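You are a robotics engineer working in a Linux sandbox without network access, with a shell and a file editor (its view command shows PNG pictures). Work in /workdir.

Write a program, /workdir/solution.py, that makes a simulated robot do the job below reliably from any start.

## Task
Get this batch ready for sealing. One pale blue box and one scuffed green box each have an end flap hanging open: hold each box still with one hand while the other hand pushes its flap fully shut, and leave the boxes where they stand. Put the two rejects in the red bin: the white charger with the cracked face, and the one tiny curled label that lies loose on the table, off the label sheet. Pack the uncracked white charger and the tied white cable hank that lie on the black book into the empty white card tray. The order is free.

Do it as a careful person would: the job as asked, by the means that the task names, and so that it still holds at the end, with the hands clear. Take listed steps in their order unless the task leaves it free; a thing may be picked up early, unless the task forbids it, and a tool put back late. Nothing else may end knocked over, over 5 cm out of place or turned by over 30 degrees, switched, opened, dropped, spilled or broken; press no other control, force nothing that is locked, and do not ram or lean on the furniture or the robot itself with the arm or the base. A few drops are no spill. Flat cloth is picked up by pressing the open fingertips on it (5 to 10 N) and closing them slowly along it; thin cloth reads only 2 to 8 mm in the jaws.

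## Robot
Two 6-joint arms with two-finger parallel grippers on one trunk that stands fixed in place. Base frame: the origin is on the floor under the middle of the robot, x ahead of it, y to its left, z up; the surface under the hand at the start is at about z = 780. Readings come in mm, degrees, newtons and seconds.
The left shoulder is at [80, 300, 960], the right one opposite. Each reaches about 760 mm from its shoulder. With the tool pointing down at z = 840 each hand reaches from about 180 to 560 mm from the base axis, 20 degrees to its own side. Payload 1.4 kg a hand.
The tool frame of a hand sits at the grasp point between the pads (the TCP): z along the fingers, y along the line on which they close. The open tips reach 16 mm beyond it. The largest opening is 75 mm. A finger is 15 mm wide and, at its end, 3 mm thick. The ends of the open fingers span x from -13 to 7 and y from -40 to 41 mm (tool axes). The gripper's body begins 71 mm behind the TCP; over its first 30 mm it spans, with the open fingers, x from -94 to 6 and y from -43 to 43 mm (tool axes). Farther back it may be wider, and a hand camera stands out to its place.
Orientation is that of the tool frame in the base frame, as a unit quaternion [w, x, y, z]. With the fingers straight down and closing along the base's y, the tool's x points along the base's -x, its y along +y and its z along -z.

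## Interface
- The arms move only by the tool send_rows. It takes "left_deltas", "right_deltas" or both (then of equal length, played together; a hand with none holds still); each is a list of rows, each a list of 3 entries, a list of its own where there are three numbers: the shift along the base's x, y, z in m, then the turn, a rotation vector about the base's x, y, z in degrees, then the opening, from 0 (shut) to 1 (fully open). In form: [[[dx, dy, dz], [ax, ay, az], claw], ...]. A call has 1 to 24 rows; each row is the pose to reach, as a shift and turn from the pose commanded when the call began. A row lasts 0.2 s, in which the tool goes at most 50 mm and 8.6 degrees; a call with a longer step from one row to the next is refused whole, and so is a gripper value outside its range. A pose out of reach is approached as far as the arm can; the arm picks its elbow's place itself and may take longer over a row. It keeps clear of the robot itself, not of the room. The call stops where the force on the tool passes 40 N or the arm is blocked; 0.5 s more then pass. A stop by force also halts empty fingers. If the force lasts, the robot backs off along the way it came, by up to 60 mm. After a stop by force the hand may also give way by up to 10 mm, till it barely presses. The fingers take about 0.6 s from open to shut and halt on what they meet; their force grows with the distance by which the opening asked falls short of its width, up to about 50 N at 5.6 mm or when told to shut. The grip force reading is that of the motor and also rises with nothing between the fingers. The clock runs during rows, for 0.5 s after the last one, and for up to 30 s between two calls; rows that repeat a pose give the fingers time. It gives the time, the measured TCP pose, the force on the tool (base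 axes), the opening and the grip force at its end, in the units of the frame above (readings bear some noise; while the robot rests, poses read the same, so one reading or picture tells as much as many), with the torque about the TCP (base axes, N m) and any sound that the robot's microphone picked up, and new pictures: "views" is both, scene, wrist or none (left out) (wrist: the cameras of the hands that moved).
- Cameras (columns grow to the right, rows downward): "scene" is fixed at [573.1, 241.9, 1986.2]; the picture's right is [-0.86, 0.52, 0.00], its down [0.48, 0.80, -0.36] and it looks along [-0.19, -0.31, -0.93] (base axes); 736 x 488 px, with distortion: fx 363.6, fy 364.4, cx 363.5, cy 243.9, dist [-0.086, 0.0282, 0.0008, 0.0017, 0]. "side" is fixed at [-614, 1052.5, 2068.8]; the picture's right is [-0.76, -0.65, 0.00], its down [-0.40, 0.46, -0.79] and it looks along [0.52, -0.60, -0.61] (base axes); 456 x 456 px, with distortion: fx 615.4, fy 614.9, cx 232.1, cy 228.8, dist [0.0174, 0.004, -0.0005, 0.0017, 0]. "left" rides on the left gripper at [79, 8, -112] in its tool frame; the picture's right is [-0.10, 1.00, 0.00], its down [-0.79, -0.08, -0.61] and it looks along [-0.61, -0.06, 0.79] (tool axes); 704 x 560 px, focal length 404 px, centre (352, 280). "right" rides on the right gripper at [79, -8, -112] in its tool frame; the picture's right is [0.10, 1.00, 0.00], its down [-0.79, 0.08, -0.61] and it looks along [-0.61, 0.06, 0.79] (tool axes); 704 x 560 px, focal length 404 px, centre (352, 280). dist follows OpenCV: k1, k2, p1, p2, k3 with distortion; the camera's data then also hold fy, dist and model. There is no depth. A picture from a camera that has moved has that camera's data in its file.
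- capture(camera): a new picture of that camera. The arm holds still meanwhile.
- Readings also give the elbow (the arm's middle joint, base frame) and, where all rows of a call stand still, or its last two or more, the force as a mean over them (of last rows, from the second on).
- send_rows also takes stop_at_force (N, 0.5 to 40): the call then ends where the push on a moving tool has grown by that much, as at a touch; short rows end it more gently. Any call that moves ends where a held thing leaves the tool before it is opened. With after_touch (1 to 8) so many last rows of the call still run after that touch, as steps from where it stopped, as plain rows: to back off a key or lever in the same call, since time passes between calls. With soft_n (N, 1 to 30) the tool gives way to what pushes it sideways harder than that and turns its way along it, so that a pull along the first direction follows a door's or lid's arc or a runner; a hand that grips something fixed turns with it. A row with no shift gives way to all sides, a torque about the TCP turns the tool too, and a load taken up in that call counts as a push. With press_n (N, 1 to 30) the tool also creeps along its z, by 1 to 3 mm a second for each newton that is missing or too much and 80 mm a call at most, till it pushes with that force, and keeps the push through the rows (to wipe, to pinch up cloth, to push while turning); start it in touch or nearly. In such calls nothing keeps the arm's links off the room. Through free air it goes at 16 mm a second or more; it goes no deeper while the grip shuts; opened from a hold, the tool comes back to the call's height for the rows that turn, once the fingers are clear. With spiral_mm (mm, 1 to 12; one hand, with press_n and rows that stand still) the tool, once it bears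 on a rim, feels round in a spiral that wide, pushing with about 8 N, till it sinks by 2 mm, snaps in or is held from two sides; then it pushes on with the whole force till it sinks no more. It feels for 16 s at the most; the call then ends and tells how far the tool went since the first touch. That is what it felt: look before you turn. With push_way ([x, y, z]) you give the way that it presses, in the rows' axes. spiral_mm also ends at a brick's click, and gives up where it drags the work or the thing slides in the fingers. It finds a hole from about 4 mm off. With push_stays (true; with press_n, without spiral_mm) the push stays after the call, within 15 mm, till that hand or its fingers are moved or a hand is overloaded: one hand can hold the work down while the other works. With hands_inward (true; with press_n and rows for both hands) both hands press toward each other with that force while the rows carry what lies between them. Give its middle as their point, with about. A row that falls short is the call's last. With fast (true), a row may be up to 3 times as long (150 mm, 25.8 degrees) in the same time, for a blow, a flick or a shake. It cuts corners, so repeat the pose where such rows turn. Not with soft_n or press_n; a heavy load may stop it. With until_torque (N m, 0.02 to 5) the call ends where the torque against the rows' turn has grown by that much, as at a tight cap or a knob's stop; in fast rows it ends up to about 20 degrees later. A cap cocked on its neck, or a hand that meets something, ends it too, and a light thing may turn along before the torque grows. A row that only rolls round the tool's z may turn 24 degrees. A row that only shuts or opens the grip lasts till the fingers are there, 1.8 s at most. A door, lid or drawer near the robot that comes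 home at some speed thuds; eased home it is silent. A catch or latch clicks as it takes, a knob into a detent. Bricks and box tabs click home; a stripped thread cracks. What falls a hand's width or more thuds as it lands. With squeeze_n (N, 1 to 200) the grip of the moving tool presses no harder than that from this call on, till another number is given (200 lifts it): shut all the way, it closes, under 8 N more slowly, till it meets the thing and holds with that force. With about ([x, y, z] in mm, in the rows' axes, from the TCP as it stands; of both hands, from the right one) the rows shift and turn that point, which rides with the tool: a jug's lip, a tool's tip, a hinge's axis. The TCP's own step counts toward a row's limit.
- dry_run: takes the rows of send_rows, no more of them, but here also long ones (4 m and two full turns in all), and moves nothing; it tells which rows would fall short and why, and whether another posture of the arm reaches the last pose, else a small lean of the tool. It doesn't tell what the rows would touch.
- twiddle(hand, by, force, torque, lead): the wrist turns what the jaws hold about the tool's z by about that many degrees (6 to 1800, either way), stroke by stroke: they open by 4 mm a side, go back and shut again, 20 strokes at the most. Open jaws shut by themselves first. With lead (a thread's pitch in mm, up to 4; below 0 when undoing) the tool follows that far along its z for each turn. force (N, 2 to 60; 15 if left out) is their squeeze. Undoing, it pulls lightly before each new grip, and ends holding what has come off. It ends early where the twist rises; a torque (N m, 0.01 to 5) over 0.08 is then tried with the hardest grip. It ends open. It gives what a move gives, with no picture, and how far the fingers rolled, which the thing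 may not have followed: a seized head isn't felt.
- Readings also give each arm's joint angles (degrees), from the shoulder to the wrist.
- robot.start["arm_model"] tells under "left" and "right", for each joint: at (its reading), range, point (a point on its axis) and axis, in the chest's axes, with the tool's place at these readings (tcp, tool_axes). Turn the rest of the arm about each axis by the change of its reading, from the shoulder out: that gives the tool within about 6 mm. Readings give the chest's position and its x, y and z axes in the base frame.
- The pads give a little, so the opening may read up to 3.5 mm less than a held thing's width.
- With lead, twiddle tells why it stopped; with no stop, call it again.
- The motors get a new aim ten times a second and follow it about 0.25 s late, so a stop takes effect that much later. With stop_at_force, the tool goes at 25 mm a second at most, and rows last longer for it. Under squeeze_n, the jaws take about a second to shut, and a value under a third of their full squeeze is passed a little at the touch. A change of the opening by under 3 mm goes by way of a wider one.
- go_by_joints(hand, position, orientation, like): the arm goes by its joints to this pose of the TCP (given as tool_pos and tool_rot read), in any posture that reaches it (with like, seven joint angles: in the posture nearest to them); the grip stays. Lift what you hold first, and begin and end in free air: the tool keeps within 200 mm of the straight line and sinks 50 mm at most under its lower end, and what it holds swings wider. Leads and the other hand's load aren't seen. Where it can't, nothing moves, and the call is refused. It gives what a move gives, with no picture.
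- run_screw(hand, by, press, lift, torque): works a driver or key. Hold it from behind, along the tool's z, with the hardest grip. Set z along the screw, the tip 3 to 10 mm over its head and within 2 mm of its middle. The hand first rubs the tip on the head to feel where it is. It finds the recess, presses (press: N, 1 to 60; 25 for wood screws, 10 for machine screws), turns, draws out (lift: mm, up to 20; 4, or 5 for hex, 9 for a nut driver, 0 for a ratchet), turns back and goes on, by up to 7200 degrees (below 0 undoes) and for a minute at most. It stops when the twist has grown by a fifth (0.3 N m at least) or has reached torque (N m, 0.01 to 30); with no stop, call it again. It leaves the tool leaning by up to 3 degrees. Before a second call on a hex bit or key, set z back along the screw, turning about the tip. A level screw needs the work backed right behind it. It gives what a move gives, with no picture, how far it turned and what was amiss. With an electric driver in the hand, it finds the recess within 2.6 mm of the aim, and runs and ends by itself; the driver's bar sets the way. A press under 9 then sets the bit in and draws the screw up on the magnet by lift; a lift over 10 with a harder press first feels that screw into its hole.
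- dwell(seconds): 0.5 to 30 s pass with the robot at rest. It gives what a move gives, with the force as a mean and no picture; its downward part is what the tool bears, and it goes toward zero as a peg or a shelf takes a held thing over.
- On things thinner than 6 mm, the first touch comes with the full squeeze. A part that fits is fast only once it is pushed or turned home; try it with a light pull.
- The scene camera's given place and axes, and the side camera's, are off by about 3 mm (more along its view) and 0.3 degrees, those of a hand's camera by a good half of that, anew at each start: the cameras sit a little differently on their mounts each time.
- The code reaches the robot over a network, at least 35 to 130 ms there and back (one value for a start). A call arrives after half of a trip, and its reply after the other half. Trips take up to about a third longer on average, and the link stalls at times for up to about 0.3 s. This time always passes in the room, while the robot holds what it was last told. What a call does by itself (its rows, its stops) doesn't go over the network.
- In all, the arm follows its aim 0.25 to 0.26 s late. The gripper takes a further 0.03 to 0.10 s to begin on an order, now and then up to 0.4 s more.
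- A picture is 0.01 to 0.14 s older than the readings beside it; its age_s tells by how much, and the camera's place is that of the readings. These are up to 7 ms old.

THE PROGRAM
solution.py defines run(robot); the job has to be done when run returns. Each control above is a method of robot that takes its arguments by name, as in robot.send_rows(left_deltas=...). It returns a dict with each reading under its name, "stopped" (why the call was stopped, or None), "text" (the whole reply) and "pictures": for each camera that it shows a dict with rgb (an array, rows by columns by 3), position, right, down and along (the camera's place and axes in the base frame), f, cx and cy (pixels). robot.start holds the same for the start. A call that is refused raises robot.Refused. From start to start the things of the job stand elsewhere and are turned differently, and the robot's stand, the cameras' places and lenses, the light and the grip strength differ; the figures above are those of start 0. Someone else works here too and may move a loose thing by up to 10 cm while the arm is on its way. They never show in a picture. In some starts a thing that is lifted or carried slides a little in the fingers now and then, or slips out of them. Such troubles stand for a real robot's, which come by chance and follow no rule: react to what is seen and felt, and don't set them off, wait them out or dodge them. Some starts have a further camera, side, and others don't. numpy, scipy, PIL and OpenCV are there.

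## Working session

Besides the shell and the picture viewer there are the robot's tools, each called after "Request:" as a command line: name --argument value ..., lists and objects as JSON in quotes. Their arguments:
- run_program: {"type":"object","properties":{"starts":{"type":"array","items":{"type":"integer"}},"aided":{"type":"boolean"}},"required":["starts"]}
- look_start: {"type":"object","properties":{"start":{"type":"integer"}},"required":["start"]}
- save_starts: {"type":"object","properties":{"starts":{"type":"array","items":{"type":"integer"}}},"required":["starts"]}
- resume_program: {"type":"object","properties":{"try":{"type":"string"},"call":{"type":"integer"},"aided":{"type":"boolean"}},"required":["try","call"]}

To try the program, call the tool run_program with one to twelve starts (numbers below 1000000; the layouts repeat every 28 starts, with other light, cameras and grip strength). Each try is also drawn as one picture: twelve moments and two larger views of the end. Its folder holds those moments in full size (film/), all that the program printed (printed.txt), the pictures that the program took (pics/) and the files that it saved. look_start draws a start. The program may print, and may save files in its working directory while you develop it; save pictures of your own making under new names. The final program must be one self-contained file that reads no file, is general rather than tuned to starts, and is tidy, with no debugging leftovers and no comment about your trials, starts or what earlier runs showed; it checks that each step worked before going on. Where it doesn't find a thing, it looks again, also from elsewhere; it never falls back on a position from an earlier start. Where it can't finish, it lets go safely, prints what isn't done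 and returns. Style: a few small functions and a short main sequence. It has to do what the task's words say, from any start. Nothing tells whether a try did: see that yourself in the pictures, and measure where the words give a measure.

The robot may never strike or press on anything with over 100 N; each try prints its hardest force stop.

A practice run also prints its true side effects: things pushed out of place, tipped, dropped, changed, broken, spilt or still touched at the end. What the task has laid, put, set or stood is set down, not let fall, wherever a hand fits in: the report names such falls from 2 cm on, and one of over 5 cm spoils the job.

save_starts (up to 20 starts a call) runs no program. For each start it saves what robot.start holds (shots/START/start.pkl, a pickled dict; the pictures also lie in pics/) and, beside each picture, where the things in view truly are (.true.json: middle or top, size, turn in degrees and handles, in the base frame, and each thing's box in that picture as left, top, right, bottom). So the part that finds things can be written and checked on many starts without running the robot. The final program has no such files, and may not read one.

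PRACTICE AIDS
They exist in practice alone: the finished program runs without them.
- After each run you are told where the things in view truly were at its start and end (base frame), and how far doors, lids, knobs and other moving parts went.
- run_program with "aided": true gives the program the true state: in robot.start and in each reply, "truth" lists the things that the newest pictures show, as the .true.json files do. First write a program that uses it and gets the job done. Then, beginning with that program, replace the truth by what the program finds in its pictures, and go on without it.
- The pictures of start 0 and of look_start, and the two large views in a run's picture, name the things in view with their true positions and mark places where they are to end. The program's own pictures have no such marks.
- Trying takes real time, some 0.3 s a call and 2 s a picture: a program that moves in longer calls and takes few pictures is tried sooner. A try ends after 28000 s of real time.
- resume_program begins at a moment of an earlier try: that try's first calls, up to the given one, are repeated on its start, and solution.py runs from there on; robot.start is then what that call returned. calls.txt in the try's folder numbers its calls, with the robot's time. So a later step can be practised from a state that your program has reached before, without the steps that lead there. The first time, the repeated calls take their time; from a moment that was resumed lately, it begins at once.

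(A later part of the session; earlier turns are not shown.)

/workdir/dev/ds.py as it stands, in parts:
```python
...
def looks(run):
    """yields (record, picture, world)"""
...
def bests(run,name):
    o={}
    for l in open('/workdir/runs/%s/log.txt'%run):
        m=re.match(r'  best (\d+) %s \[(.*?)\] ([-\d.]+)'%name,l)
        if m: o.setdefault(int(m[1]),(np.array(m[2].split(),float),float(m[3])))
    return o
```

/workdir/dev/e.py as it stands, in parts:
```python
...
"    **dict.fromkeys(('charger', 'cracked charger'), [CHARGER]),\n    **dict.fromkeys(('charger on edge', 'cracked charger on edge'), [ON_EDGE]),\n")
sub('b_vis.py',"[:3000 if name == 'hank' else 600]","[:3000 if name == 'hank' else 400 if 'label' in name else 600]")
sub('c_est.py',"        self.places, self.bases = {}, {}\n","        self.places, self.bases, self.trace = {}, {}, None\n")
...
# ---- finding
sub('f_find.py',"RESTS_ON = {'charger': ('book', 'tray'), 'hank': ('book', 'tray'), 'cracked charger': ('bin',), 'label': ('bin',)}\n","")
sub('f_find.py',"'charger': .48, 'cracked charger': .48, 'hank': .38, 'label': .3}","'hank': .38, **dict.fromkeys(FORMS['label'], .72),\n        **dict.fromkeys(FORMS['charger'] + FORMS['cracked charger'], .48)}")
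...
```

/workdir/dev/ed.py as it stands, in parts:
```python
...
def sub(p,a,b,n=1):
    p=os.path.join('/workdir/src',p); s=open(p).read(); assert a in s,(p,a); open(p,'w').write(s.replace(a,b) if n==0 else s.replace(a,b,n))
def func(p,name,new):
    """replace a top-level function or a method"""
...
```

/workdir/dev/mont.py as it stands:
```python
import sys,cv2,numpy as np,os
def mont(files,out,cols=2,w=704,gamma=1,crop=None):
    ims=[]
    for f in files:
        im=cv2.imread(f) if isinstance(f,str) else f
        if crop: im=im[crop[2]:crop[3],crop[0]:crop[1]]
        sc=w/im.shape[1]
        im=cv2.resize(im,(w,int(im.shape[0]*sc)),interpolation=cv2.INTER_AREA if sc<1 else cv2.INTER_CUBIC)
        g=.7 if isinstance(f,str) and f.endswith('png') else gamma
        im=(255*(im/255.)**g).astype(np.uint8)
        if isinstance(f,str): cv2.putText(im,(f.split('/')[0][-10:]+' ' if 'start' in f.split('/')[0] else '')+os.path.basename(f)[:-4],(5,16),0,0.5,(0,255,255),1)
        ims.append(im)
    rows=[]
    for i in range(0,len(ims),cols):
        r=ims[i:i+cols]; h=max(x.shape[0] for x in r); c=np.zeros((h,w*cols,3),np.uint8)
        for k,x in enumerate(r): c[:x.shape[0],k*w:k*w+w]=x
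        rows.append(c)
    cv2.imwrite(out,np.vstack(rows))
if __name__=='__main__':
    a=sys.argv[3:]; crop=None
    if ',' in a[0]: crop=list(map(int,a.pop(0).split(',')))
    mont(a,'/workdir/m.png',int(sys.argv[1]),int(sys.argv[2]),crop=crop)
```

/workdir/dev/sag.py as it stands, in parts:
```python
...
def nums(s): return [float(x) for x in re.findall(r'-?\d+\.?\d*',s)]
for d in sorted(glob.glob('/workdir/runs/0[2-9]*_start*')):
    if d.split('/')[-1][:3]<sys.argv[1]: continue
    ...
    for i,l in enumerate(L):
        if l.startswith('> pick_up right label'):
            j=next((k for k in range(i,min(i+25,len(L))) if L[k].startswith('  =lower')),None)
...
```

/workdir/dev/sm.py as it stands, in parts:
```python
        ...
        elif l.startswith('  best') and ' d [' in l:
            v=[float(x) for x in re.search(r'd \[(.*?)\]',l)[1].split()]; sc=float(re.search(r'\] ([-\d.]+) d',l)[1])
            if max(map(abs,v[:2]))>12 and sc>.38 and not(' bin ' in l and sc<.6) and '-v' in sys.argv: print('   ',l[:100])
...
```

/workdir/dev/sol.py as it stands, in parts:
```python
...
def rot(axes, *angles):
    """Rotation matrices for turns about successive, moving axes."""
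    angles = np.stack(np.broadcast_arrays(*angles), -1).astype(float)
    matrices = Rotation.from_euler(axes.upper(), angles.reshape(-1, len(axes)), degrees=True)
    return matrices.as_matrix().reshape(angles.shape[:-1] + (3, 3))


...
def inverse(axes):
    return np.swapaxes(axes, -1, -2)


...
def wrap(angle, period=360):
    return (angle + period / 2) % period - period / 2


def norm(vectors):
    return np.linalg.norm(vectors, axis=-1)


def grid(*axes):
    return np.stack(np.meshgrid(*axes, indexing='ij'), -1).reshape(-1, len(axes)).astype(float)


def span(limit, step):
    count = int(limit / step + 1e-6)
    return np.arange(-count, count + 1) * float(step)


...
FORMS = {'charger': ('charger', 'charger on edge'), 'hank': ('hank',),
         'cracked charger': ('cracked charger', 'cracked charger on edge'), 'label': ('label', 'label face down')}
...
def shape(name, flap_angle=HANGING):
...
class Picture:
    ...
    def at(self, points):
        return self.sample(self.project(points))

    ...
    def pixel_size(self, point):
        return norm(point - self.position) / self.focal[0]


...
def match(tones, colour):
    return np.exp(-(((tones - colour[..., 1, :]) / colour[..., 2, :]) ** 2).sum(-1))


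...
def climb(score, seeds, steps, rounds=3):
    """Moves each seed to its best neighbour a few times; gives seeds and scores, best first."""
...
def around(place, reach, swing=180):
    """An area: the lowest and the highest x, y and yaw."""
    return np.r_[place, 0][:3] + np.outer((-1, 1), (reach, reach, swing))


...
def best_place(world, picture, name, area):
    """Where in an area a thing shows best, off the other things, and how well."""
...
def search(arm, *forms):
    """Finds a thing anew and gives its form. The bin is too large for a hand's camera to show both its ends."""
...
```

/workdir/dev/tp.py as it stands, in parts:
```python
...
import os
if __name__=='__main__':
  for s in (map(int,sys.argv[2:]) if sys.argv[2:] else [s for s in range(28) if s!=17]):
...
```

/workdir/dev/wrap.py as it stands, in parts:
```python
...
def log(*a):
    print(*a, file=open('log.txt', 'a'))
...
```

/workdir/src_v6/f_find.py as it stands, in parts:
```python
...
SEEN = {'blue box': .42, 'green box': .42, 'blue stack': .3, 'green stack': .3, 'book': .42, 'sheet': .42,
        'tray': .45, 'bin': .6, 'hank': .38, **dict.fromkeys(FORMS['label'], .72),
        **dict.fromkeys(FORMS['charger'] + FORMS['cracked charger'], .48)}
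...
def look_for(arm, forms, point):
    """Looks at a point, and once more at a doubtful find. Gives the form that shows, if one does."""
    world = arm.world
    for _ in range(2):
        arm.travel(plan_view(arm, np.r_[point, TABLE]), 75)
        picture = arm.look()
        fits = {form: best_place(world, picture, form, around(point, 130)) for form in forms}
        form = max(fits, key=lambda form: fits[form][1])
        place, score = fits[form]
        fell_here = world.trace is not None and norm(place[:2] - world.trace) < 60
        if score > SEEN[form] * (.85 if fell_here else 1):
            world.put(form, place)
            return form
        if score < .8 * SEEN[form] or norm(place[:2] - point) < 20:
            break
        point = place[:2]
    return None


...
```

View /workdir/m.png

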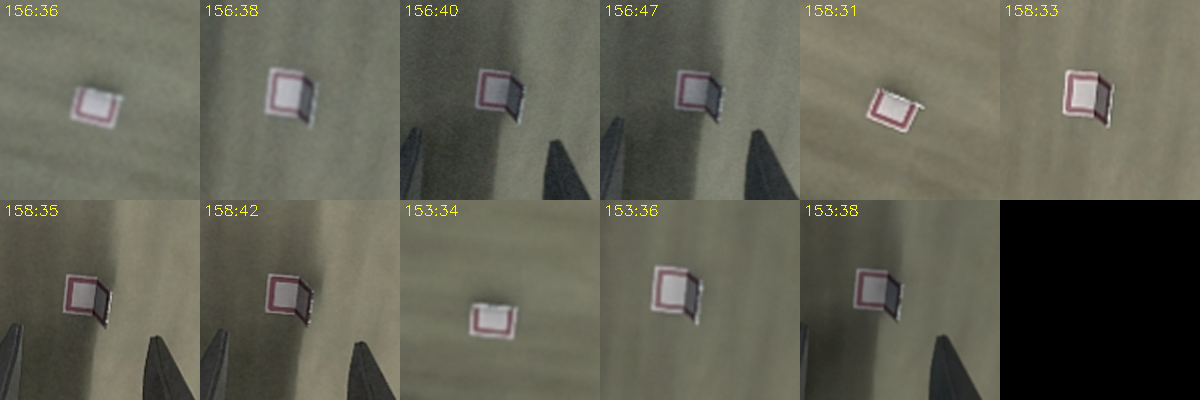

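```bash
cd /workdir/dev; cat ds.py; nproc; cat > lv.py <<'E'
"""label scores on recorded looks: python3 lv.py variant"""
import sys,re,glob,pickle
from multiprocessing import Pool
from ds import *
import sol
def variant(K,TREND,RAISED):
  def label_likeness(picture, halves, gap, places, base):
    points, axes = grid(span(11, gap), span(14, gap), [2]), rot('z', places[:, 2])
    origin = np.c_[places[:, :2], np.broadcast_to(base, len(places))][:, None]
    eye, look = (picture.position - origin) @ axes, 0
    for half, sense in zip(halves, (1, -1)):
        start, ray = (eye - half.centre) @ half.axes, (points - eye) @ half.axes
        hit = start - ray * start[..., 2:] / ray[..., 2:]
        inset = np.minimum(half.half[0] - abs(hit[..., 0]), half.half[1] - sense * hit[..., 1])
        cover = np.clip(np.minimum(inset, half.half[1] + sense * hit[..., 1]) / gap + .5, 0, 1)
        face = np.sign(start[..., 2])
        frame = (face > 0) * np.exp(-(inset - 1.5) ** 2 / gap) / np.sqrt(max(gap, 1))
        lit = face * half.axes[2, 2]; lit = lit - RAISED * (1 - abs(lit))
        look = look + cover * (np.stack([lit * (1 - frame) - .3 * frame, K * .6 * frame]) - look)
    t = picture.at(points @ inverse(axes) + origin)
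    shown = np.isfinite(t[..., 0]).all(1)
    t = np.nan_to_num(np.stack([t @ (1, 1, -1), K * t[..., 2]]))
    Q = np.linalg.qr(points if TREND else points[:, 2:])[0]
    look, t = (v - v @ Q @ Q.T for v in (look, t))
    return shown * (look * t).sum((0, 2)) / np.sqrt((look ** 2).sum((0, 2)) * ((t ** 2).sum((0, 2)) + .0016 * len(points)))
  return label_likeness
def cases():
    out=[]
    for d in sorted(glob.glob('/workdir/runs/0[2-9]*_start*')):
        r=d.split('/')[-1]
        if r[:3] not in('024','038','047','051'): continue
        L=open(d+'/log.txt').read().split('\n'); i=next((k for k,l in enumerate(L) if l.startswith('> pick_up right label')),None)
        if i is None: continue
        f=lambda l:(int(l.split()[1]),np.array([float(x) for x in re.search(r'\[(.*?)\]',l)[1].split()]))
        b=[l for l in L[:i] if re.match(r'  best \d+ label \[',l)]; n0,p0=f(b[-1]); out.append((r,n0,'search',p0)); seen=[]
        for l in L[i+1:]:
            if l.startswith(('>','!!','  =lower')): break
            if re.match(r'  best \d+ label \[',l) and f(l)[0] not in seen: seen.append(f(l)[0])
        if r[:3]!='024' or 1:
            for n,k in zip(seen[-2:],('top','close')): out.append((r,n,k,p0))
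        if r in('038_start42','038_start48'):
            j=[k for k,l in enumerate(L) if l.startswith('> search right label')][1]
            for l in L[j:]:
                if re.match(r'  best \d+ label \[',l) and float(re.search(r'\] ([-\d.]+) d',l)[1])>.55: out.append((r,f(l)[0],'neg',f(l)[1]))
    return out
V={'old':None,'trend':(0,1,0),'red1':(1,1,0),'red2':(2,1,0),'red2d':(2,1,.6),'red3d':(3,1,.6)}
def job(a):
    r,cs=a; res=[]; old=sol.label_likeness
    for l,get in looks(r):
        for _,n,k,p0 in cs:
            if l['n']!=n: continue
            p,W=get(); W.places.pop('label',None); row=[]
            for v in V.values():
                sol.label_likeness=variant(*v) if v else old
                pl,s=sol.best_place(W,p,'label',around(p0,12,180 if k!='close' else 25)); row.append((s,pl-p0))
            sol.label_likeness=old; res.append((r,n,k,row))
    return res
if __name__=='__main__':
    C=cases(); R=sum(Pool(4).map(job,[(r,[c for c in C if c[0]==r]) for r in sorted({c[0] for c in C})]),[]); pickle.dump(R,open('lv.pkl','wb'))
    for k in('search','top','close','neg'):
        print(k,sum(x[2]==k for x in R))
        for i,v in enumerate(V):
            s=np.array([x[3][i][0] for x in R if x[2]==k]); d=np.array([x[3][i][1] for x in R if x[2]==k])
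            print('  %-6s'%v,np.round(np.percentile(s,[0,10,50,90,100]),2),'flips',(abs(wrap(d[:,2]))>40).sum(),'dxy',np.round(np.median(d[:,:2],0),1),np.round(np.percentile(norm(d[:,:2]),[50,90]),1))
E
python3 -c "
import lv; C=lv.cases(); print(len(C))"; time OMP_NUM_THREADS=1 timeout 570 python3 lv.py
```

```text
from tv import *
from mont import mont
import pickle,glob,json,os,re
def looks(run):
    """yields (record, picture, world)"""
    D='/workdir/runs/'+run; L=pickle.load(open(D+'/looks.pkl','rb'))
    F=sorted(f for f in glob.glob(D+'/pics/*.png') if not os.path.basename(f).startswith('000'))
    zero={l['cam']:l['arm']['zero'] for l in L if l['arm']}; eye={l['cam']:l['arm']['eye'] for l in L if l['arm']}
    for l in L:
        if 'k' not in l: continue
        def get(l=l):
            f=F[l['k']]; assert l['cam'] in f,(f,l['cam'])
            d=json.load(open(f[:-4]+'.json')); d['rgb']=cv2.imread(f)[...,::-1].copy(); p=Picture(d); p.rgb=d['rgb']
            W=World(); W.__dict__.update(l['world'])
            if l['arm']:
                a=l['arm']; p.position,p.axes=eye[l['cam']]; p.tones-=zero[l['cam']]
                for h in hand_hulls(75 if not a['zero'].any() else a['width']): p.blank(h,4)
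                if a['load']: ld=Load(*a['load'][:3],None); p.raw=p.tones.copy(); p.blank(corners(ld),14)
            p.position,p.axes=l['position'],l['axes']
            if not l['arm']: p.tones-=table_tone([p])
            return p,W
        yield l,get
def truth_of(run): return load_start(int(run.split('start')[1])%28)[1]
def rect(p,place,z,rx,ry,res):
    X,Y=np.meshgrid(np.arange(-rx,rx,res),np.arange(-ry,ry,res))
    P=np.stack([X,Y,0*X],-1)@rot('z',place[2]).T+(*place[:2],z); uv=p.project(P).astype(np.float32)-.5
    return cv2.remap(p.rgb[...,::-1].copy(),uv[...,0],uv[...,1],cv2.INTER_CUBIC)
def bests(run,name):
    o={}
    for l in open('/workdir/runs/%s/log.txt'%run):
        m=re.match(r'  best (\d+) %s \[(.*?)\] ([-\d.]+)'%name,l)
        if m: o.setdefault(int(m[1]),(np.array(m[2].split(),float),float(m[3])))
    return o
2
145
real	9m30.018s
user	0m0.259s
sys	0m0.039s
```

```bash
cd /workdir/dev; pkill -f lv.py; python3 - <<'E'
s=open('lv.py').read()
s=s.replace('''                pl,s=sol.best_place(W,p,'label',around(p0,12,180 if k!='close' else 25)); row.append((s,pl-p0))''','''                g=max(.5,p.pixel_size(np.r_[p0[:2],780])); H=shape('label',0)
                def fit(seeds):
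                    for gg,st in((1.4,1.2),(max(g,.8),.6),(g,.25)):
                        seeds,sc=climb(lambda q:sol.label_likeness(p,H,max(gg,g),q,780.),seeds,np.array([1,1,5])*st); seeds=seeds[:2]
                    return seeds[0],sc[0]
                pl,s=fit(p0+grid((-2,2),(-2,2),[0]))
                fl=fit((pl+np.r_[rot('z',pl[2])[:2,1]*7,180]+grid([0],[0],(0,)))) [1]
                row.append((s,pl-p0,fl))''')
s=s.replace("'flips',(abs(wrap(d[:,2]))>40).sum()","'over flip',np.round(np.percentile([x[3][i][0]-x[3][i][2] for x in R if x[2]==k],[0,50]),2)")
s=s.replace('Pool(4)','Pool(2)')
open('lv.py','w').write(s)
E
time OMP_NUM_THREADS=1 timeout 550 python3 lv.py
```

```text
search 35
  old    [0.7 0.8 0.9 0.9 0.9] over flip [0.1 0.1] dxy [ 0. -0.] [0.2 0.6]
  trend  [0.8 0.8 0.9 0.9 0.9] over flip [0.1 0.1] dxy [ 0. -0.] [0.2 0.6]
  red1   [0.7 0.8 0.9 0.9 0.9] over flip [0.2 0.2] dxy [ 0. -0.] [0.2 0.6]
  red2   [0.7 0.8 0.9 0.9 0.9] over flip [0.2 0.3] dxy [0. 0.] [0.2 0.6]
  red2d  [0.7 0.8 0.9 0.9 0.9] over flip [0.2 0.3] dxy [0.  0.1] [0.2 0.6]
  red3d  [0.7 0.8 0.9 0.9 0.9] over flip [0.3 0.4] dxy [0.  0.1] [0.2 0.6]
top 33
  old    [0.6 0.7 0.8 0.9 0.9] over flip [-0.   0.1] dxy [ 0.2 -0.1] [0.8 1.2]
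  trend  [0.6 0.7 0.8 0.9 0.9] over flip [0.1 0.1] dxy [ 0.2 -0. ] [0.8 1.2]
  red1   [0.7 0.7 0.8 0.9 0.9] over flip [0.1 0.1] dxy [ 0.2 -0.1] [0.8 1.2]
  red2   [0.7 0.7 0.8 0.9 0.9] over flip [0.1 0.2] dxy [ 0.2 -0.1] [0.8 1.2]
  red2d  [0.7 0.8 0.8 0.9 0.9] over flip [0.1 0.2] dxy [ 0.2 -0.1] [0.8 1.2]
  red3d  [0.7 0.7 0.8 0.9 0.9] over flip [0.2 0.2] dxy [ 0.2 -0.2] [0.8 1.2]
close 32
  old    [0.3 0.5 0.6 0.8 0.8] over flip [-0.1  0.1] dxy [-0.1 -0.4] [1.  2.2]
  trend  [0.5 0.6 0.7 0.8 0.9] over flip [0.  0.1] dxy [-0.1 -0.4] [1.  2.2]
  red1   [0.6 0.7 0.7 0.8 0.9] over flip [0.1 0.2] dxy [-0.1 -0.4] [1.  2.2]
  red2   [0.6 0.7 0.7 0.8 0.9] over flip [0.1 0.3] dxy [-0.1 -0.4] [1.  2.2]
  red2d  [0.5 0.7 0.8 0.8 0.9] over flip [0.1 0.3] dxy [-0.1 -0.4] [1.1 2.2]
  red3d  [0.6 0.7 0.8 0.9 0.9] over flip [0.2 0.3] dxy [-0.1 -0.4] [1.1 2.2]
neg 45
  old    [0.6 0.6 0.7 0.7 0.7] over flip [-0.  0.] dxy [-0.  -0.1] [0.3 0.7]
  trend  [0.5 0.6 0.7 0.7 0.7] over flip [-0.  0.] dxy [-0.  -0.1] [0.3 0.6]
  red1   [0.4 0.5 0.6 0.6 0.7] over flip [-0.1  0. ] dxy [-0.1 -0.1] [0.3 0.8]
  red2   [0.3 0.3 0.5 0.5 0.5] over flip [-0.1  0.1] dxy [-0.1 -0.1] [0.4 1.1]
  red2d  [0.3 0.3 0.5 0.5 0.5] over flip [-0.1  0.1] dxy [-0.1 -0. ] [0.4 1.1]
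  red3d  [0.2 0.2 0.4 0.4 0.4] over flip [-0.1  0. ] dxy [-0.1 -0. ] [0.7 1.5]
real	1m0.882s
user	1m42.960s
sys	0m9.511s
```

```bash
cd /workdir/dev; python3 - <<'E'
from ed import *
func('b_vis.py','label_likeness','''
def label_likeness(picture, halves, gap, places, base):
    """How well, up to 1, the picture fits the pale, red-framed label at each place, a shadow's slope aside."""
    points, axes = grid(span(11, gap), span(14, gap), [2]), rot('z', places[:, 2])
    origin = np.c_[places[:, :2], np.broadcast_to(base, len(places))][:, None]
    eye, look = (picture.position - origin) @ axes, 0
    for half, sense in zip(halves, (1, -1)):
        start, ray = (eye - half.centre) @ half.axes, (points - eye) @ half.axes
        hit = start - ray * start[..., 2:] / ray[..., 2:]
        inset = np.minimum(half.half[0] - abs(hit[..., 0]), half.half[1] - sense * hit[..., 1])
        cover = np.clip(np.minimum(inset, half.half[1] + sense * hit[..., 1]) / gap + .5, 0, 1)
        face = np.sign(start[..., 2])
        frame = (face > 0) * np.exp(-(inset - 1.5) ** 2 / gap) / np.sqrt(max(gap, 1))
        lit = face * half.axes[2, 2] - .6 * (1 - abs(half.axes[2, 2]))
        look = look + cover * (np.stack([lit * (1 - frame) - .3 * frame, 1.8 * frame], 1) - look.swapaxes(0, 0))
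    return look
''')
s=open('/workdir/src/b_vis.py').read()
s=s.replace('''        look = look + cover * (np.stack([lit * (1 - frame) - .3 * frame, 1.8 * frame], 1) - look.swapaxes(0, 0))
    return look
''','''        look = look + cover * (np.stack([lit * (1 - frame) - .3 * frame, 1.8 * frame]) - look)
    tones, slopes = picture.at(points @ inverse(axes) + origin), np.linalg.qr(points)[0]
    seen = np.nan_to_num([tones @ (1, 1, -1), 3 * tones[..., 2]])
    look, seen = (np.hstack(values - values @ slopes @ slopes.T) for values in (look, seen))
    fit = (look * seen).sum(1) / norm(look) / np.hypot(norm(seen), .04 * np.sqrt(len(points)))
    return fit * np.isfinite(tones).all((1, 2))
''')
open('/workdir/src/b_vis.py','w').write(s)
sub('f_find.py',"**dict.fromkeys(FORMS['label'], .72),","'label': .58, 'label face down': .7,")
sub('f_find.py',"form = max(fits, key=lambda form: fits[form][1])","form = max(fits, key=lambda form: fits[form][1] / SEEN[form])")
E
sh mk.sh; cd ..; for s in 57 62; do echo "== $s"; sed -n '/> pick_up right label/,$p' runs/051_start$s/log.txt | grep -vE "^ +[0-9]+ +[0-9.]+ r [0-9]+ .* w [0-9.]+ +$|best .* bin|in_place|  look" | awk '!/best .* label/ || /\] 0\.[6-9]/' | grep -vE " r 1 .* G $" | head -30 | cut -c1-130; done; grep -A1 -m2 "=lower" runs/051_start57/log.txt | cut -c1-130
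```

```text
== 57
> pick_up right label bin @38
  plan_grasp right label [ 483.6 -297.6  801. ] head 89 tilt -0 lean 0 w 32 cost 5 slack 19 0.5s
  best 41 label [ 480.8 -299.5  -89.6] 0.79 d [0.7 0.  1.6] 4.6s
  =lower -2.0798156929129163
> set_down right bin @50
  plan_set_down right bin [ 574.6 -613.9  809.5] head -147 tilt -10 lean 16 w 32 cost 48 slack 1 4.4s
  =lower 0.5587197783736428
  =lies_there False
  =lies_there False
> search right label label face down @74
  best 79 label face down [ 629.7 -471.2  -14.1] 0.63 d  4.5s
  best 87 label face down [ 640.  -470.8  -66.2] 0.61 d  4.4s
  best 92 label face down [ 516.4 -543.7   24.6] 0.61 d  3.9s
  best 103 label [500.8 -47.4  35.8] 0.65 d  4.8s
  best 103 label face down [ 486.  -116.9  -92.6] 0.64 d  5.3s
  best 112 label [ 658.1 -441.8 -148.7] 0.73 d  4.5s
  best 112 label face down [ 657.2 -447.1  -58.5] 0.64 d  4.5s
> pick_up right label bin @112
  plan_grasp right label [ 646.6 -440.3  800.6] head -19 tilt 45 lean 0 w 32 cost 64 slack 60 0.7s
  =lower -1.5522269308637533
> set_down right bin @125
  plan_set_down right bin [ 575.  -613.5  814.9] head -147 tilt -10 lean 16 w 32 cost 51 slack 0 4.4s
  =lower 0.0616912201633113
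  =lies_there True
END calls 149 clock 441.7 cpu 217
== 62
> pick_up right label bin @39
  plan_grasp right label [ 436.2 -351.   801. ] head -90 tilt -0 lean 0 w 32 cost 4 slack 23 0.5s
  best 41 label [ 432.4 -350.2  -87.6] 0.75 d [-0.4 -1.3  2.8] 4.4s
  best 43 label [ 432.8 -349.2  -94.5] 0.65 d [ 0.4  1.  -6.9] 5.9s
  =lower -2.4134171166119813
> set_down right bin @50
  plan_set_down right bin [ 534.3 -646.8  808.8] head -107 tilt 40 lean 16 w 32 cost 31 slack 16 4.8s
  =lower -2.3391697314009434
  =lies_there False
  =lies_there False
> search right label label face down @73
  best 75 label [ 529.5 -660.3  -29.3] 0.69 d  3.6s
  best 75 label face down [ 530.6 -657.5  -34.9] 0.78 d  3.5s
  =lies_there False
  =lies_there False
> search right label label face down @78
  best 80 label [ 529.4 -660.4  -27.3] 0.74 d  3.6s
  best 80 label face down [ 530.  -657.1  -33.6] 0.84 d  3.4s
  =lies_there False
  =lies_there False
> search right label label face down @84
  best 87 label [ 529.5 -660.3  -26.4] 0.70 d  4.3s
  best 87 label face down [ 529.3 -656.2 -126.7] 0.74 d  3.4s
  =lies_there False
  =lies_there False
> search right label label face down @91
  best 94 label [ 530.2 -659.9  -25.2] 0.73 d  3.7s
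  best 94 label face down [ 530.8 -656.6  -26.3] 0.84 d  3.0s
  =lies_there False
  =lies_there False
  =lower -2.0798156929129163
    47 136.2 r 1 [ 483.3 -296.8  798.9] err [-1.4 -0.5  0.2] 0.4 F [ 0.7 -0.2  1.5] w 0.0 G 
--
  =lower 0.5587197783736428
    67 178.0 r 1 [ 573.8 -613.2  810. ] err [ 0.5  0.  -3.9] 0.3 F [ 0.4 -0.3  0.6] w 32.0 G 
```

```bash
cd /workdir; wc src/*.py; cat src/g_job.py
```

```text
  298  1763 12565 src/a_geo.py
  219  1441 11127 src/b_vis.py
  231  1404 11592 src/c_est.py
  319  2226 16259 src/d_plan.py
  169   855  7581 src/e_arm.py
  192  1079  8739 src/f_find.py
  239  1138  9511 src/g_job.py
 1667  9906 77374 total
# ---------------------------------------------------------------- the jobs

def follow(plan, before, after):
    """A plan carried along with its thing from one place to another."""
    spin = rot('z', after[2] - before[2])
    return plan._replace(poses=[(spin @ (position - (*before[:2], 0)) + (*after[:2], 0), spin @ axes)
                                for position, axes in plan.poses])


def approach(arm, name, planner):
    """Goes over a thing and looks, anew if it has moved; gives a plan that fits its place."""
    places = arm.world.places
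    for _ in range(4):
        before, plan = places[name], planner()
        arm.travel(plan.poses[0], plan.width)
        if not sight(arm, name):
            search(arm, name)
        elif apart(before, places[name]) < 9:
            return follow(plan, before, places[name])
    raise Trouble('the %s does not show at one place' % name)


def close_in(arm, name, plan):
    """Comes down to just over a thing and aims once more."""
    before = arm.world.places[name]
    arm.way_down = plan.poses[:2]
    arm.move(plan.poses[:2], 10)
    arm.settle(plan.poses[1], 4)
    if not sight(arm, name, close=True) or apart(before, arm.world.places[name]) > 9:
        raise Trouble('the %s is no longer where it was' % name)
    return follow(plan, before, arm.world.places[name])


def lower(arm, plan):
    """Comes down the last part of a plan till the hand is held up; gives the height still to go."""
    arm.way_down = plan.poses
    for pose in plan.poses[2:]:
        if arm.creep(pose, -UP, 28, stop_at_force=22) > 6:
            break
    return arm.pose[0][2] - plan.poses[-1][0][2]


def taken(arm, name, plan):
    """The thing as it sits in the shut jaws, squared and centred by them."""
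    position, axes = arm.pose
    origin, own = (arm.world.point(name) - position) @ axes, axes.T @ rot('z', arm.world.places[name][2])
    across_jaws = own[:, abs(own[1]).argmax()]
    square = turn(np.degrees(np.cross(across_jaws, (0, np.sign(across_jaws[1]), 0))))
    middle = own[:, 2] * size(name)[2] / 2
    return Load(name, (origin + middle) * (1, 0, 1) - square @ middle, square @ own, plan)


def pick_up(arm, name, container):
    world = arm.world
    plan = approach(arm, name, lambda: plan_grasp(arm, name, tilt_for(world, arm.hand, container)))
    plan = close_in(arm, name, plan)
    if lower(arm, plan) > 6:
        raise Trouble('the fingers met something over the %s' % name)
    arm.grip(0, 2 if 'label' in name else 200)
    if not -13 < arm.width - GRIP_WIDTH[name] < 9:
        arm.grip(plan.width)
        world.lose(name, world.places[name])
        raise Trouble('the jaws did not close on the %s' % name)
    arm.load = taken(arm, name, plan)
    place = world.places.pop(name)
    arm.leave()
    if find(world, arm.look(), name, around(place, 30)):
        arm.load = None
        raise Trouble('the %s stayed behind' % name)


def let_go(arm, width):
    """Opens the jaws and leaves. A label may cling to a pad, so the open fingers touch the ground first."""
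    (position, axes), load = arm.pose, arm.load
    arm.load = None
    arm.grip(width)
    if 'label' in load.name:
        arm.send([(position - 11 * UP, axes)], 4.5)
    arm.world.put(load.name, (*(position + axes @ load.origin)[:2], azimuth(axes @ load.axes[:, 0])))
    arm.leave()


def set_down(arm, container):
    plan = approach(arm, container, lambda: plan_set_down(arm, container))
    plan = close_in(arm, container, plan)
    if lower(arm, plan) > 13:
        search(arm, container)
        raise Trouble('the hand met something over the %s' % container)
    let_go(arm, plan.width)


def check_inside(arm, name, container):
    """Looks for a thing in its container, from where the hand is and then from a better place."""
    world = arm.world
    if not lies_there(world, arm.look(), name, container):
        arm.travel(plan_view(arm, world.point(name)), 75)
        if not lies_there(world, arm.look(), name, container):
            world.lose(name, world.places[name])
            raise Trouble('the %s does not show in the %s' % (name, container))


def put_back(arm):
    """Sets what a hand still holds down where it was taken."""
    plan = arm.load.plan
    arm.travel(plan.poses[0])
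    arm.move(plan.poses[:2], 10)
    lower(arm, plan)
    let_go(arm, plan.width)


def carry(arm, thing, container):
    world = arm.world
    if container not in world.places:
        search(arm, container)
    known = [arm.load.name] if arm.load else [form for form in FORMS[thing] if form in world.places]
    name = known[0] if known else search(arm, *FORMS[thing])
    if not world.holds(container, name):
        if not arm.load:
            pick_up(arm, name, container)
        set_down(arm, container)
    check_inside(arm, name, container)


def room_for(arm, plan):
    return swept(arm, plan.poses[:2] + plan.poses[2::4], plan.width)


def roles(arms, name):
    """The arm that pushes a flap, and the room that it leaves to the one that holds the box."""
    options = []
    for pusher, hold_first in itertools.product(arms, (False, True)):
        holder = pusher.other
        with suppress(Trouble):
            spared = room_for(holder, plan_hold(holder, name)) if hold_first else None
            push = plan_push(pusher, name, spared)
            hold = plan_hold(holder, name, room_for(pusher, push))
            options.append((push.cost + hold.cost, pusher, room_for(holder, hold)))
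    if not options:
        raise Trouble('the two hands do not fit at the %s' % name)
    return min(options, key=lambda option: option[0])[1:]


def hold_down(arm, name, other):
    """Presses on a box's top and keeps the push."""
    _, (position, axes), beyond = close_in(arm, name, approach(arm, name, lambda: plan_hold(arm, name, other))).poses
    touch = position - HOVER * UP, axes
    arm.press(touch, beyond)
    if abs(arm.pose[0][2] - touch[0][2]) > 8 or arm.reply[arm.hand + '_ft_force'][2] < 5 or not arm.preload:
        raise Trouble('the %s hand does not bear on the %s' % (arm.hand, name))


def push_home(arm, name, plan):
    """Pushes a flap along its arc till the box holds the fingers up, and draws back."""
    inward = rot('z', arm.world.places[name][2])[:, 1]
    for part in np.array_split(range(2, len(plan.poses)), 5):
        if not arm.other.preload:
            raise Trouble('the %s is no longer held' % name)
        arm.move([plan.poses[i] for i in part], 5)
    position, axes = plan.poses[-1]
    short = arm.creep((position + 6 * inward, axes), inward, 25)
    arm.settle((position - 15 * inward + 5 * UP, axes), 9)
    arm.leave()
    if short > 10:
        raise Trouble('the flap of the %s did not go home' % name)


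def shut_flap(arms, name):
    world = arms[0].world
    if name not in world.places:
        search(arms[0], name)
    park(*arms)
    pusher, spared = roles(arms, name)
    holder = pusher.other
    plan = approach(pusher, name, lambda: plan_push(pusher, name, spared))
    before = world.places[name]
    hold_down(holder, name, room_for(pusher, plan))
    if apart(before, world.places[name]) > 9:
        raise Trouble('the %s has moved' % name)
    push_home(pusher, name, close_in(pusher, name, follow(plan, before, world.places[name])))
    world.flaps[name] = 0
    world.forget(world.slot[name], .95)
    shut = shows_shut(world, pusher.look(), name)
    holder.leave()
    if not shut:
        world.flaps[name] = HANGING
        raise Trouble('the flap of the %s does not show shut' % name)


def attempt(arms, job, *arguments):
    """Tries a job a few times, and ends with empty hands; tells what went wrong, if it failed."""
    for _ in range(4):
        try:
            return job(*arguments)
        except (Trouble, arms[0].robot.Refused) as trouble:
            reason = trouble
        for arm in sorted(arms, key=lambda arm: arm.preload is not None):
            with suppress(Trouble):
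                arm.leave()
        if isinstance(reason, Missing):
            break
    for arm in arms:
        if arm.load:
            with suppress(Trouble):
                put_back(arm)
    return reason


def get_to_know(robot, left, right):
    """Clears the view, finds the things and learns the arms' errors."""
    world = left.world
    for arm in (left, right):
        arm.rise(95)
    park(left, right)
    picture = overview(robot, world)
    first = survey(left)
    for name in ('charger', 'hank') * ('book' in world.places):
        find(world, first, name, around(world.places['book'], 130))
    find(world, picture, 'cracked charger', TABLE_AREA)
    park(left)
    survey(right)


def run(robot):
    world = World()
    arms = left, right = Arm(robot, world, 'left'), Arm(robot, world, 'right')
    left.other, right.other = right, left
    get_to_know(robot, left, right)
    jobs = {'bin the label': (carry, right, 'label', 'bin'),
            'bin the cracked charger': (carry, right, 'cracked charger', 'bin'),
            'pack the charger': (carry, left, 'charger', 'tray'),
            'pack the hank': (carry, left, 'hank', 'tray'),
            'shut the blue box': (shut_flap, arms, 'blue box'),
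            'shut the green box': (shut_flap, arms, 'green box')}
    undone = dict.fromkeys(jobs, 'not begun')
    for _ in range(2):
        undone = {task: reason for task in undone if (reason := attempt(arms, *jobs[task]))}
    park(left, right)
    for task, reason in undone.items():
        print('Not done: %s, since %s.' % (task, reason))
```

```bash
cd /workdir; cat src/f_find.py
```

```text
# ---------------------------------------------------------------- finding

TABLE_AREA = np.array([(220, -740, -190), (820, 640, 190)])
SURVEY = {'left': (('book', 0), ('tray', -40), ('green box', 30), ('blue box', -20)),
          'right': (('blue box', 30), ('green box', -30), ('cracked charger', 40), ('bin', -20))}
# The likeness from which a thing counts as seen, and under which a container counts as gone.
SEEN = {'blue box': .42, 'green box': .42, 'blue stack': .3, 'green stack': .3, 'book': .42, 'sheet': .42,
        'tray': .45, 'bin': .6, 'hank': .38, 'label': .58, 'label face down': .7,
        **dict.fromkeys(FORMS['charger'] + FORMS['cracked charger'], .48)}
GONE = {'tray': .28, 'bin': .6}


def apart(a, b):
    """How far two places differ, a degree counting like a millimetre."""
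    return max(norm(a[:2] - b[:2]), abs(wrap(a[2] - b[2])))


def may_lie_on(name, under):
    return name in GRIP_WIDTH and under in (('bin',) if name in REJECTS else ('book', 'tray'))


def best_place(world, picture, name, area):
    """Where in an area a thing shows best, off the other things, and how well."""
    def allowed(points):
        if name in FLAPS:
            return np.max([norm(points - root(hand)[:2]) for hand in SIDE], 0) < 735
        others = [other for other in world.places if other != name and not may_lie_on(name, other)
                  and not may_lie_on(other, name)]
        return np.all([points[:, 0] > 200] + [world.beside(other, points) > 3 for other in others], 0)

    if name == 'bin':
        return locate_bin(picture, area)
    if name in FLAPS and name in world.places:
        area = np.c_[area[:, :2], around(world.places[name], 0, min(np.ptp(area[:, 2]) / 2, 60))[:, 2]]
    place, score = locate(picture, name, area, partial(world.support, name), world.flaps.get(name, 0), allowed)
    if name in world.places and name not in ONE_WAY:
        place[2] = world.places[name][2] + wrap(place[2] - world.places[name][2], 180)
    return place, score


def find(world, picture, name, area, strictness=1.):
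    """Takes a thing's place from a picture; tells whether it shows there."""
    place, score = best_place(world, picture, name, area)
    seen = score > strictness * SEEN[name]
    if seen:
        world.put(name, place)
    return seen


def in_place(world, picture, name):
    """Whether a landmark shows where it stood. Where it clearly shows better, it gets its new place."""
    known = world.places[name]
    there = best_place(world, picture, name, around(known, 7, 4))[1]
    place, score = best_place(world, picture, name, around(known, 120, 45))
    moved = apart(place, known) > 8 and score > max(SEEN[name], there + (.05 if name == 'bin' else .12))
    if moved:
        world.put(name, place)
    world.forget(world.slot[name], .98)
    return not moved and there > GONE.get(name, -1)


def scene_picture(robot, world):
    """A picture of the scene camera, its pose corrected, and that pose for any error."""
    picture = Picture(robot.capture(camera='scene')['pictures']['scene'])
    picture.tones -= table_tone([picture])
    position, axes = picture.position, picture.axes

    def aim(error):
        return position + error[3:], turn(error[:3]) @ axes

    picture.position, picture.axes = aim(world.state[world.slot['scene']])
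    return picture, aim


def overview(robot, world):
    """Finds the larger things in a picture of the scene camera."""
    picture, aim = scene_picture(robot, world)
    for name in ('blue box', 'green box', 'blue stack', 'green stack', 'book', 'sheet', 'tray', 'bin'):
        find(world, picture, name, TABLE_AREA)
    world.observe(picture, 'scene', aim)
    return picture


def survey(arm):
    """Looks at the landmarks from several sides, to learn the arm's errors and its camera's."""
    world, shots = arm.world, []
    for name, twist in SURVEY[arm.hand]:
        if name in world.places:
            with suppress(Trouble):
                arm.travel(plan_view(arm, world.point(name), twist), 75)
            shots.append((arm.capture(), arm.reading, name))
    mean = copy.copy(shots[0][0])
    mean.tones = np.mean([picture.tones for picture, *_ in shots], 0)
    arm.eye = arm.eye[0] + mount_shift(arm.hand, mean), arm.eye[1]
    for picture, reading, _ in shots:
        world.observe(picture, arm.hand, arm.frame(picture, reading))
    arm.zero = table_tone([picture for picture, *_ in shots])
    for picture, _, name in shots:
        picture.tones -= arm.zero
        if name in LANDMARKS:
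            in_place(world, picture, name)
    return shots[0][0]


def sight(arm, name, close=False):
    """Looks from where the hand is and updates a thing's place; tells whether it may still be there."""
    world = arm.world
    if name not in LANDMARKS:
        picture, place = arm.look(), world.places[name]
        return (world.screened(name, picture.position)
                or not close and find(world, picture, name, around(place, 120))
                or find(world, picture, name, around(place, 20 if close else 6, 25), .6))
    picture = arm.capture()
    aim = arm.frame(picture, arm.reading)
    steady = arm.other.preload is not None or in_place(world, picture, name)
    world.observe(picture, arm.hand, aim)
    return steady


def hints(arm, name):
    """Points to look at for a thing: where it was, what the scene camera shows, then all over."""
    world = arm.world
    if name in world.places:
        yield world.places[name][:2]
    elif world.trace is not None:
        yield world.trace
    if may_lie_on(name, 'book') and 'book' in world.places:
        yield from world.point('book', grid([0], (-55, 55), [0]))[:, :2]
    park(arm, arm.other)
    picture = scene_picture(arm.robot, world)[0]
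    if 'label' in name:
        others = set(world.places) - {name}
        yield from [point for point in specks(picture, TABLE_AREA)
                    if not any(world.beside(other, point[None])[0] < 8 for other in others)][:6]
    else:
        yield best_place(world, picture, name, TABLE_AREA)[0][:2]
    if may_lie_on(name, 'bin') and 'bin' in world.places and world.trace is not None:
        yield from world.point('bin', grid([0], (-60, 60), [0]))[:, :2]
    yield from grid((380, 560), np.arange(550, -250, -180) * SIDE[arm.hand])


def look_for(arm, forms, point):
    """Looks at a point, and once more at a doubtful find. Gives the form that shows, if one does."""
    world = arm.world
    for _ in range(2):
        arm.travel(plan_view(arm, np.r_[point, TABLE]), 75)
        picture = arm.look()
        fits = {form: best_place(world, picture, form, around(point, 130)) for form in forms}
        form = max(fits, key=lambda form: fits[form][1] / SEEN[form])
        place, score = fits[form]
        fell_here = world.trace is not None and norm(place[:2] - world.trace) < 60
        if score > SEEN[form] * (.85 if fell_here else 1):
            world.put(form, place)
            return form
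        if score < .8 * SEEN[form] or norm(place[:2] - point) < 20:
            break
        point = place[:2]
    return None


def search(arm, *forms):
    """Finds a thing anew and gives its form. The bin is too large for a hand's camera to show both its ends."""
    if forms == ('bin',):
        park(arm, arm.other)
        if find(arm.world, scene_picture(arm.robot, arm.world)[0], 'bin', TABLE_AREA):
            return 'bin'
    for point in hints(arm, forms[0]):
        with suppress(Trouble):
            if form := look_for(arm, forms, point):
                return form
    raise Missing('the %s was not found' % forms[0])


def lies_there(world, picture, name, container):
    """Whether something stands out from the even floor of the tray or the bin where a thing should lie."""
    xs, ys = (span(max(half + 4, 20), 1) for half in size(name)[:2])
    points = world.point(name, grid(xs, ys, [size(name)[2] / 2]))
    tones = picture.at(points).reshape(len(xs), len(ys), 3)
    detail = norm(tones - gaussian_filter(tones, (3, 3, 0))).ravel() > .15
    for wall in placed(SOLIDS[container], world.places[container]):
        detail &= ~hidden(points, picture.position, wall._replace(half=wall.half + 6))
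    return detail.sum() > 30


def shows_shut(world, picture, name):
    """Whether a box's colour covers its end up to the top, and nothing of the table before it."""
    half_x, half_y, top = size(name)
    rows = [(-half_y - 7, 0)] + [(-half_y, z) for z in np.linspace(top / 2, top - 5, 4)]
    tones = picture.at(world.point(name, [grid(span(half_x - 10, 3), [y], [z]) for y, z in rows]))
    alike = match(tones, np.array(SHAPES[name][0].colour))
    coloured = (alike > .2).sum(1) > (alike <= .2).sum(1)
    return coloured[1:].all() and not coloured[0]
```

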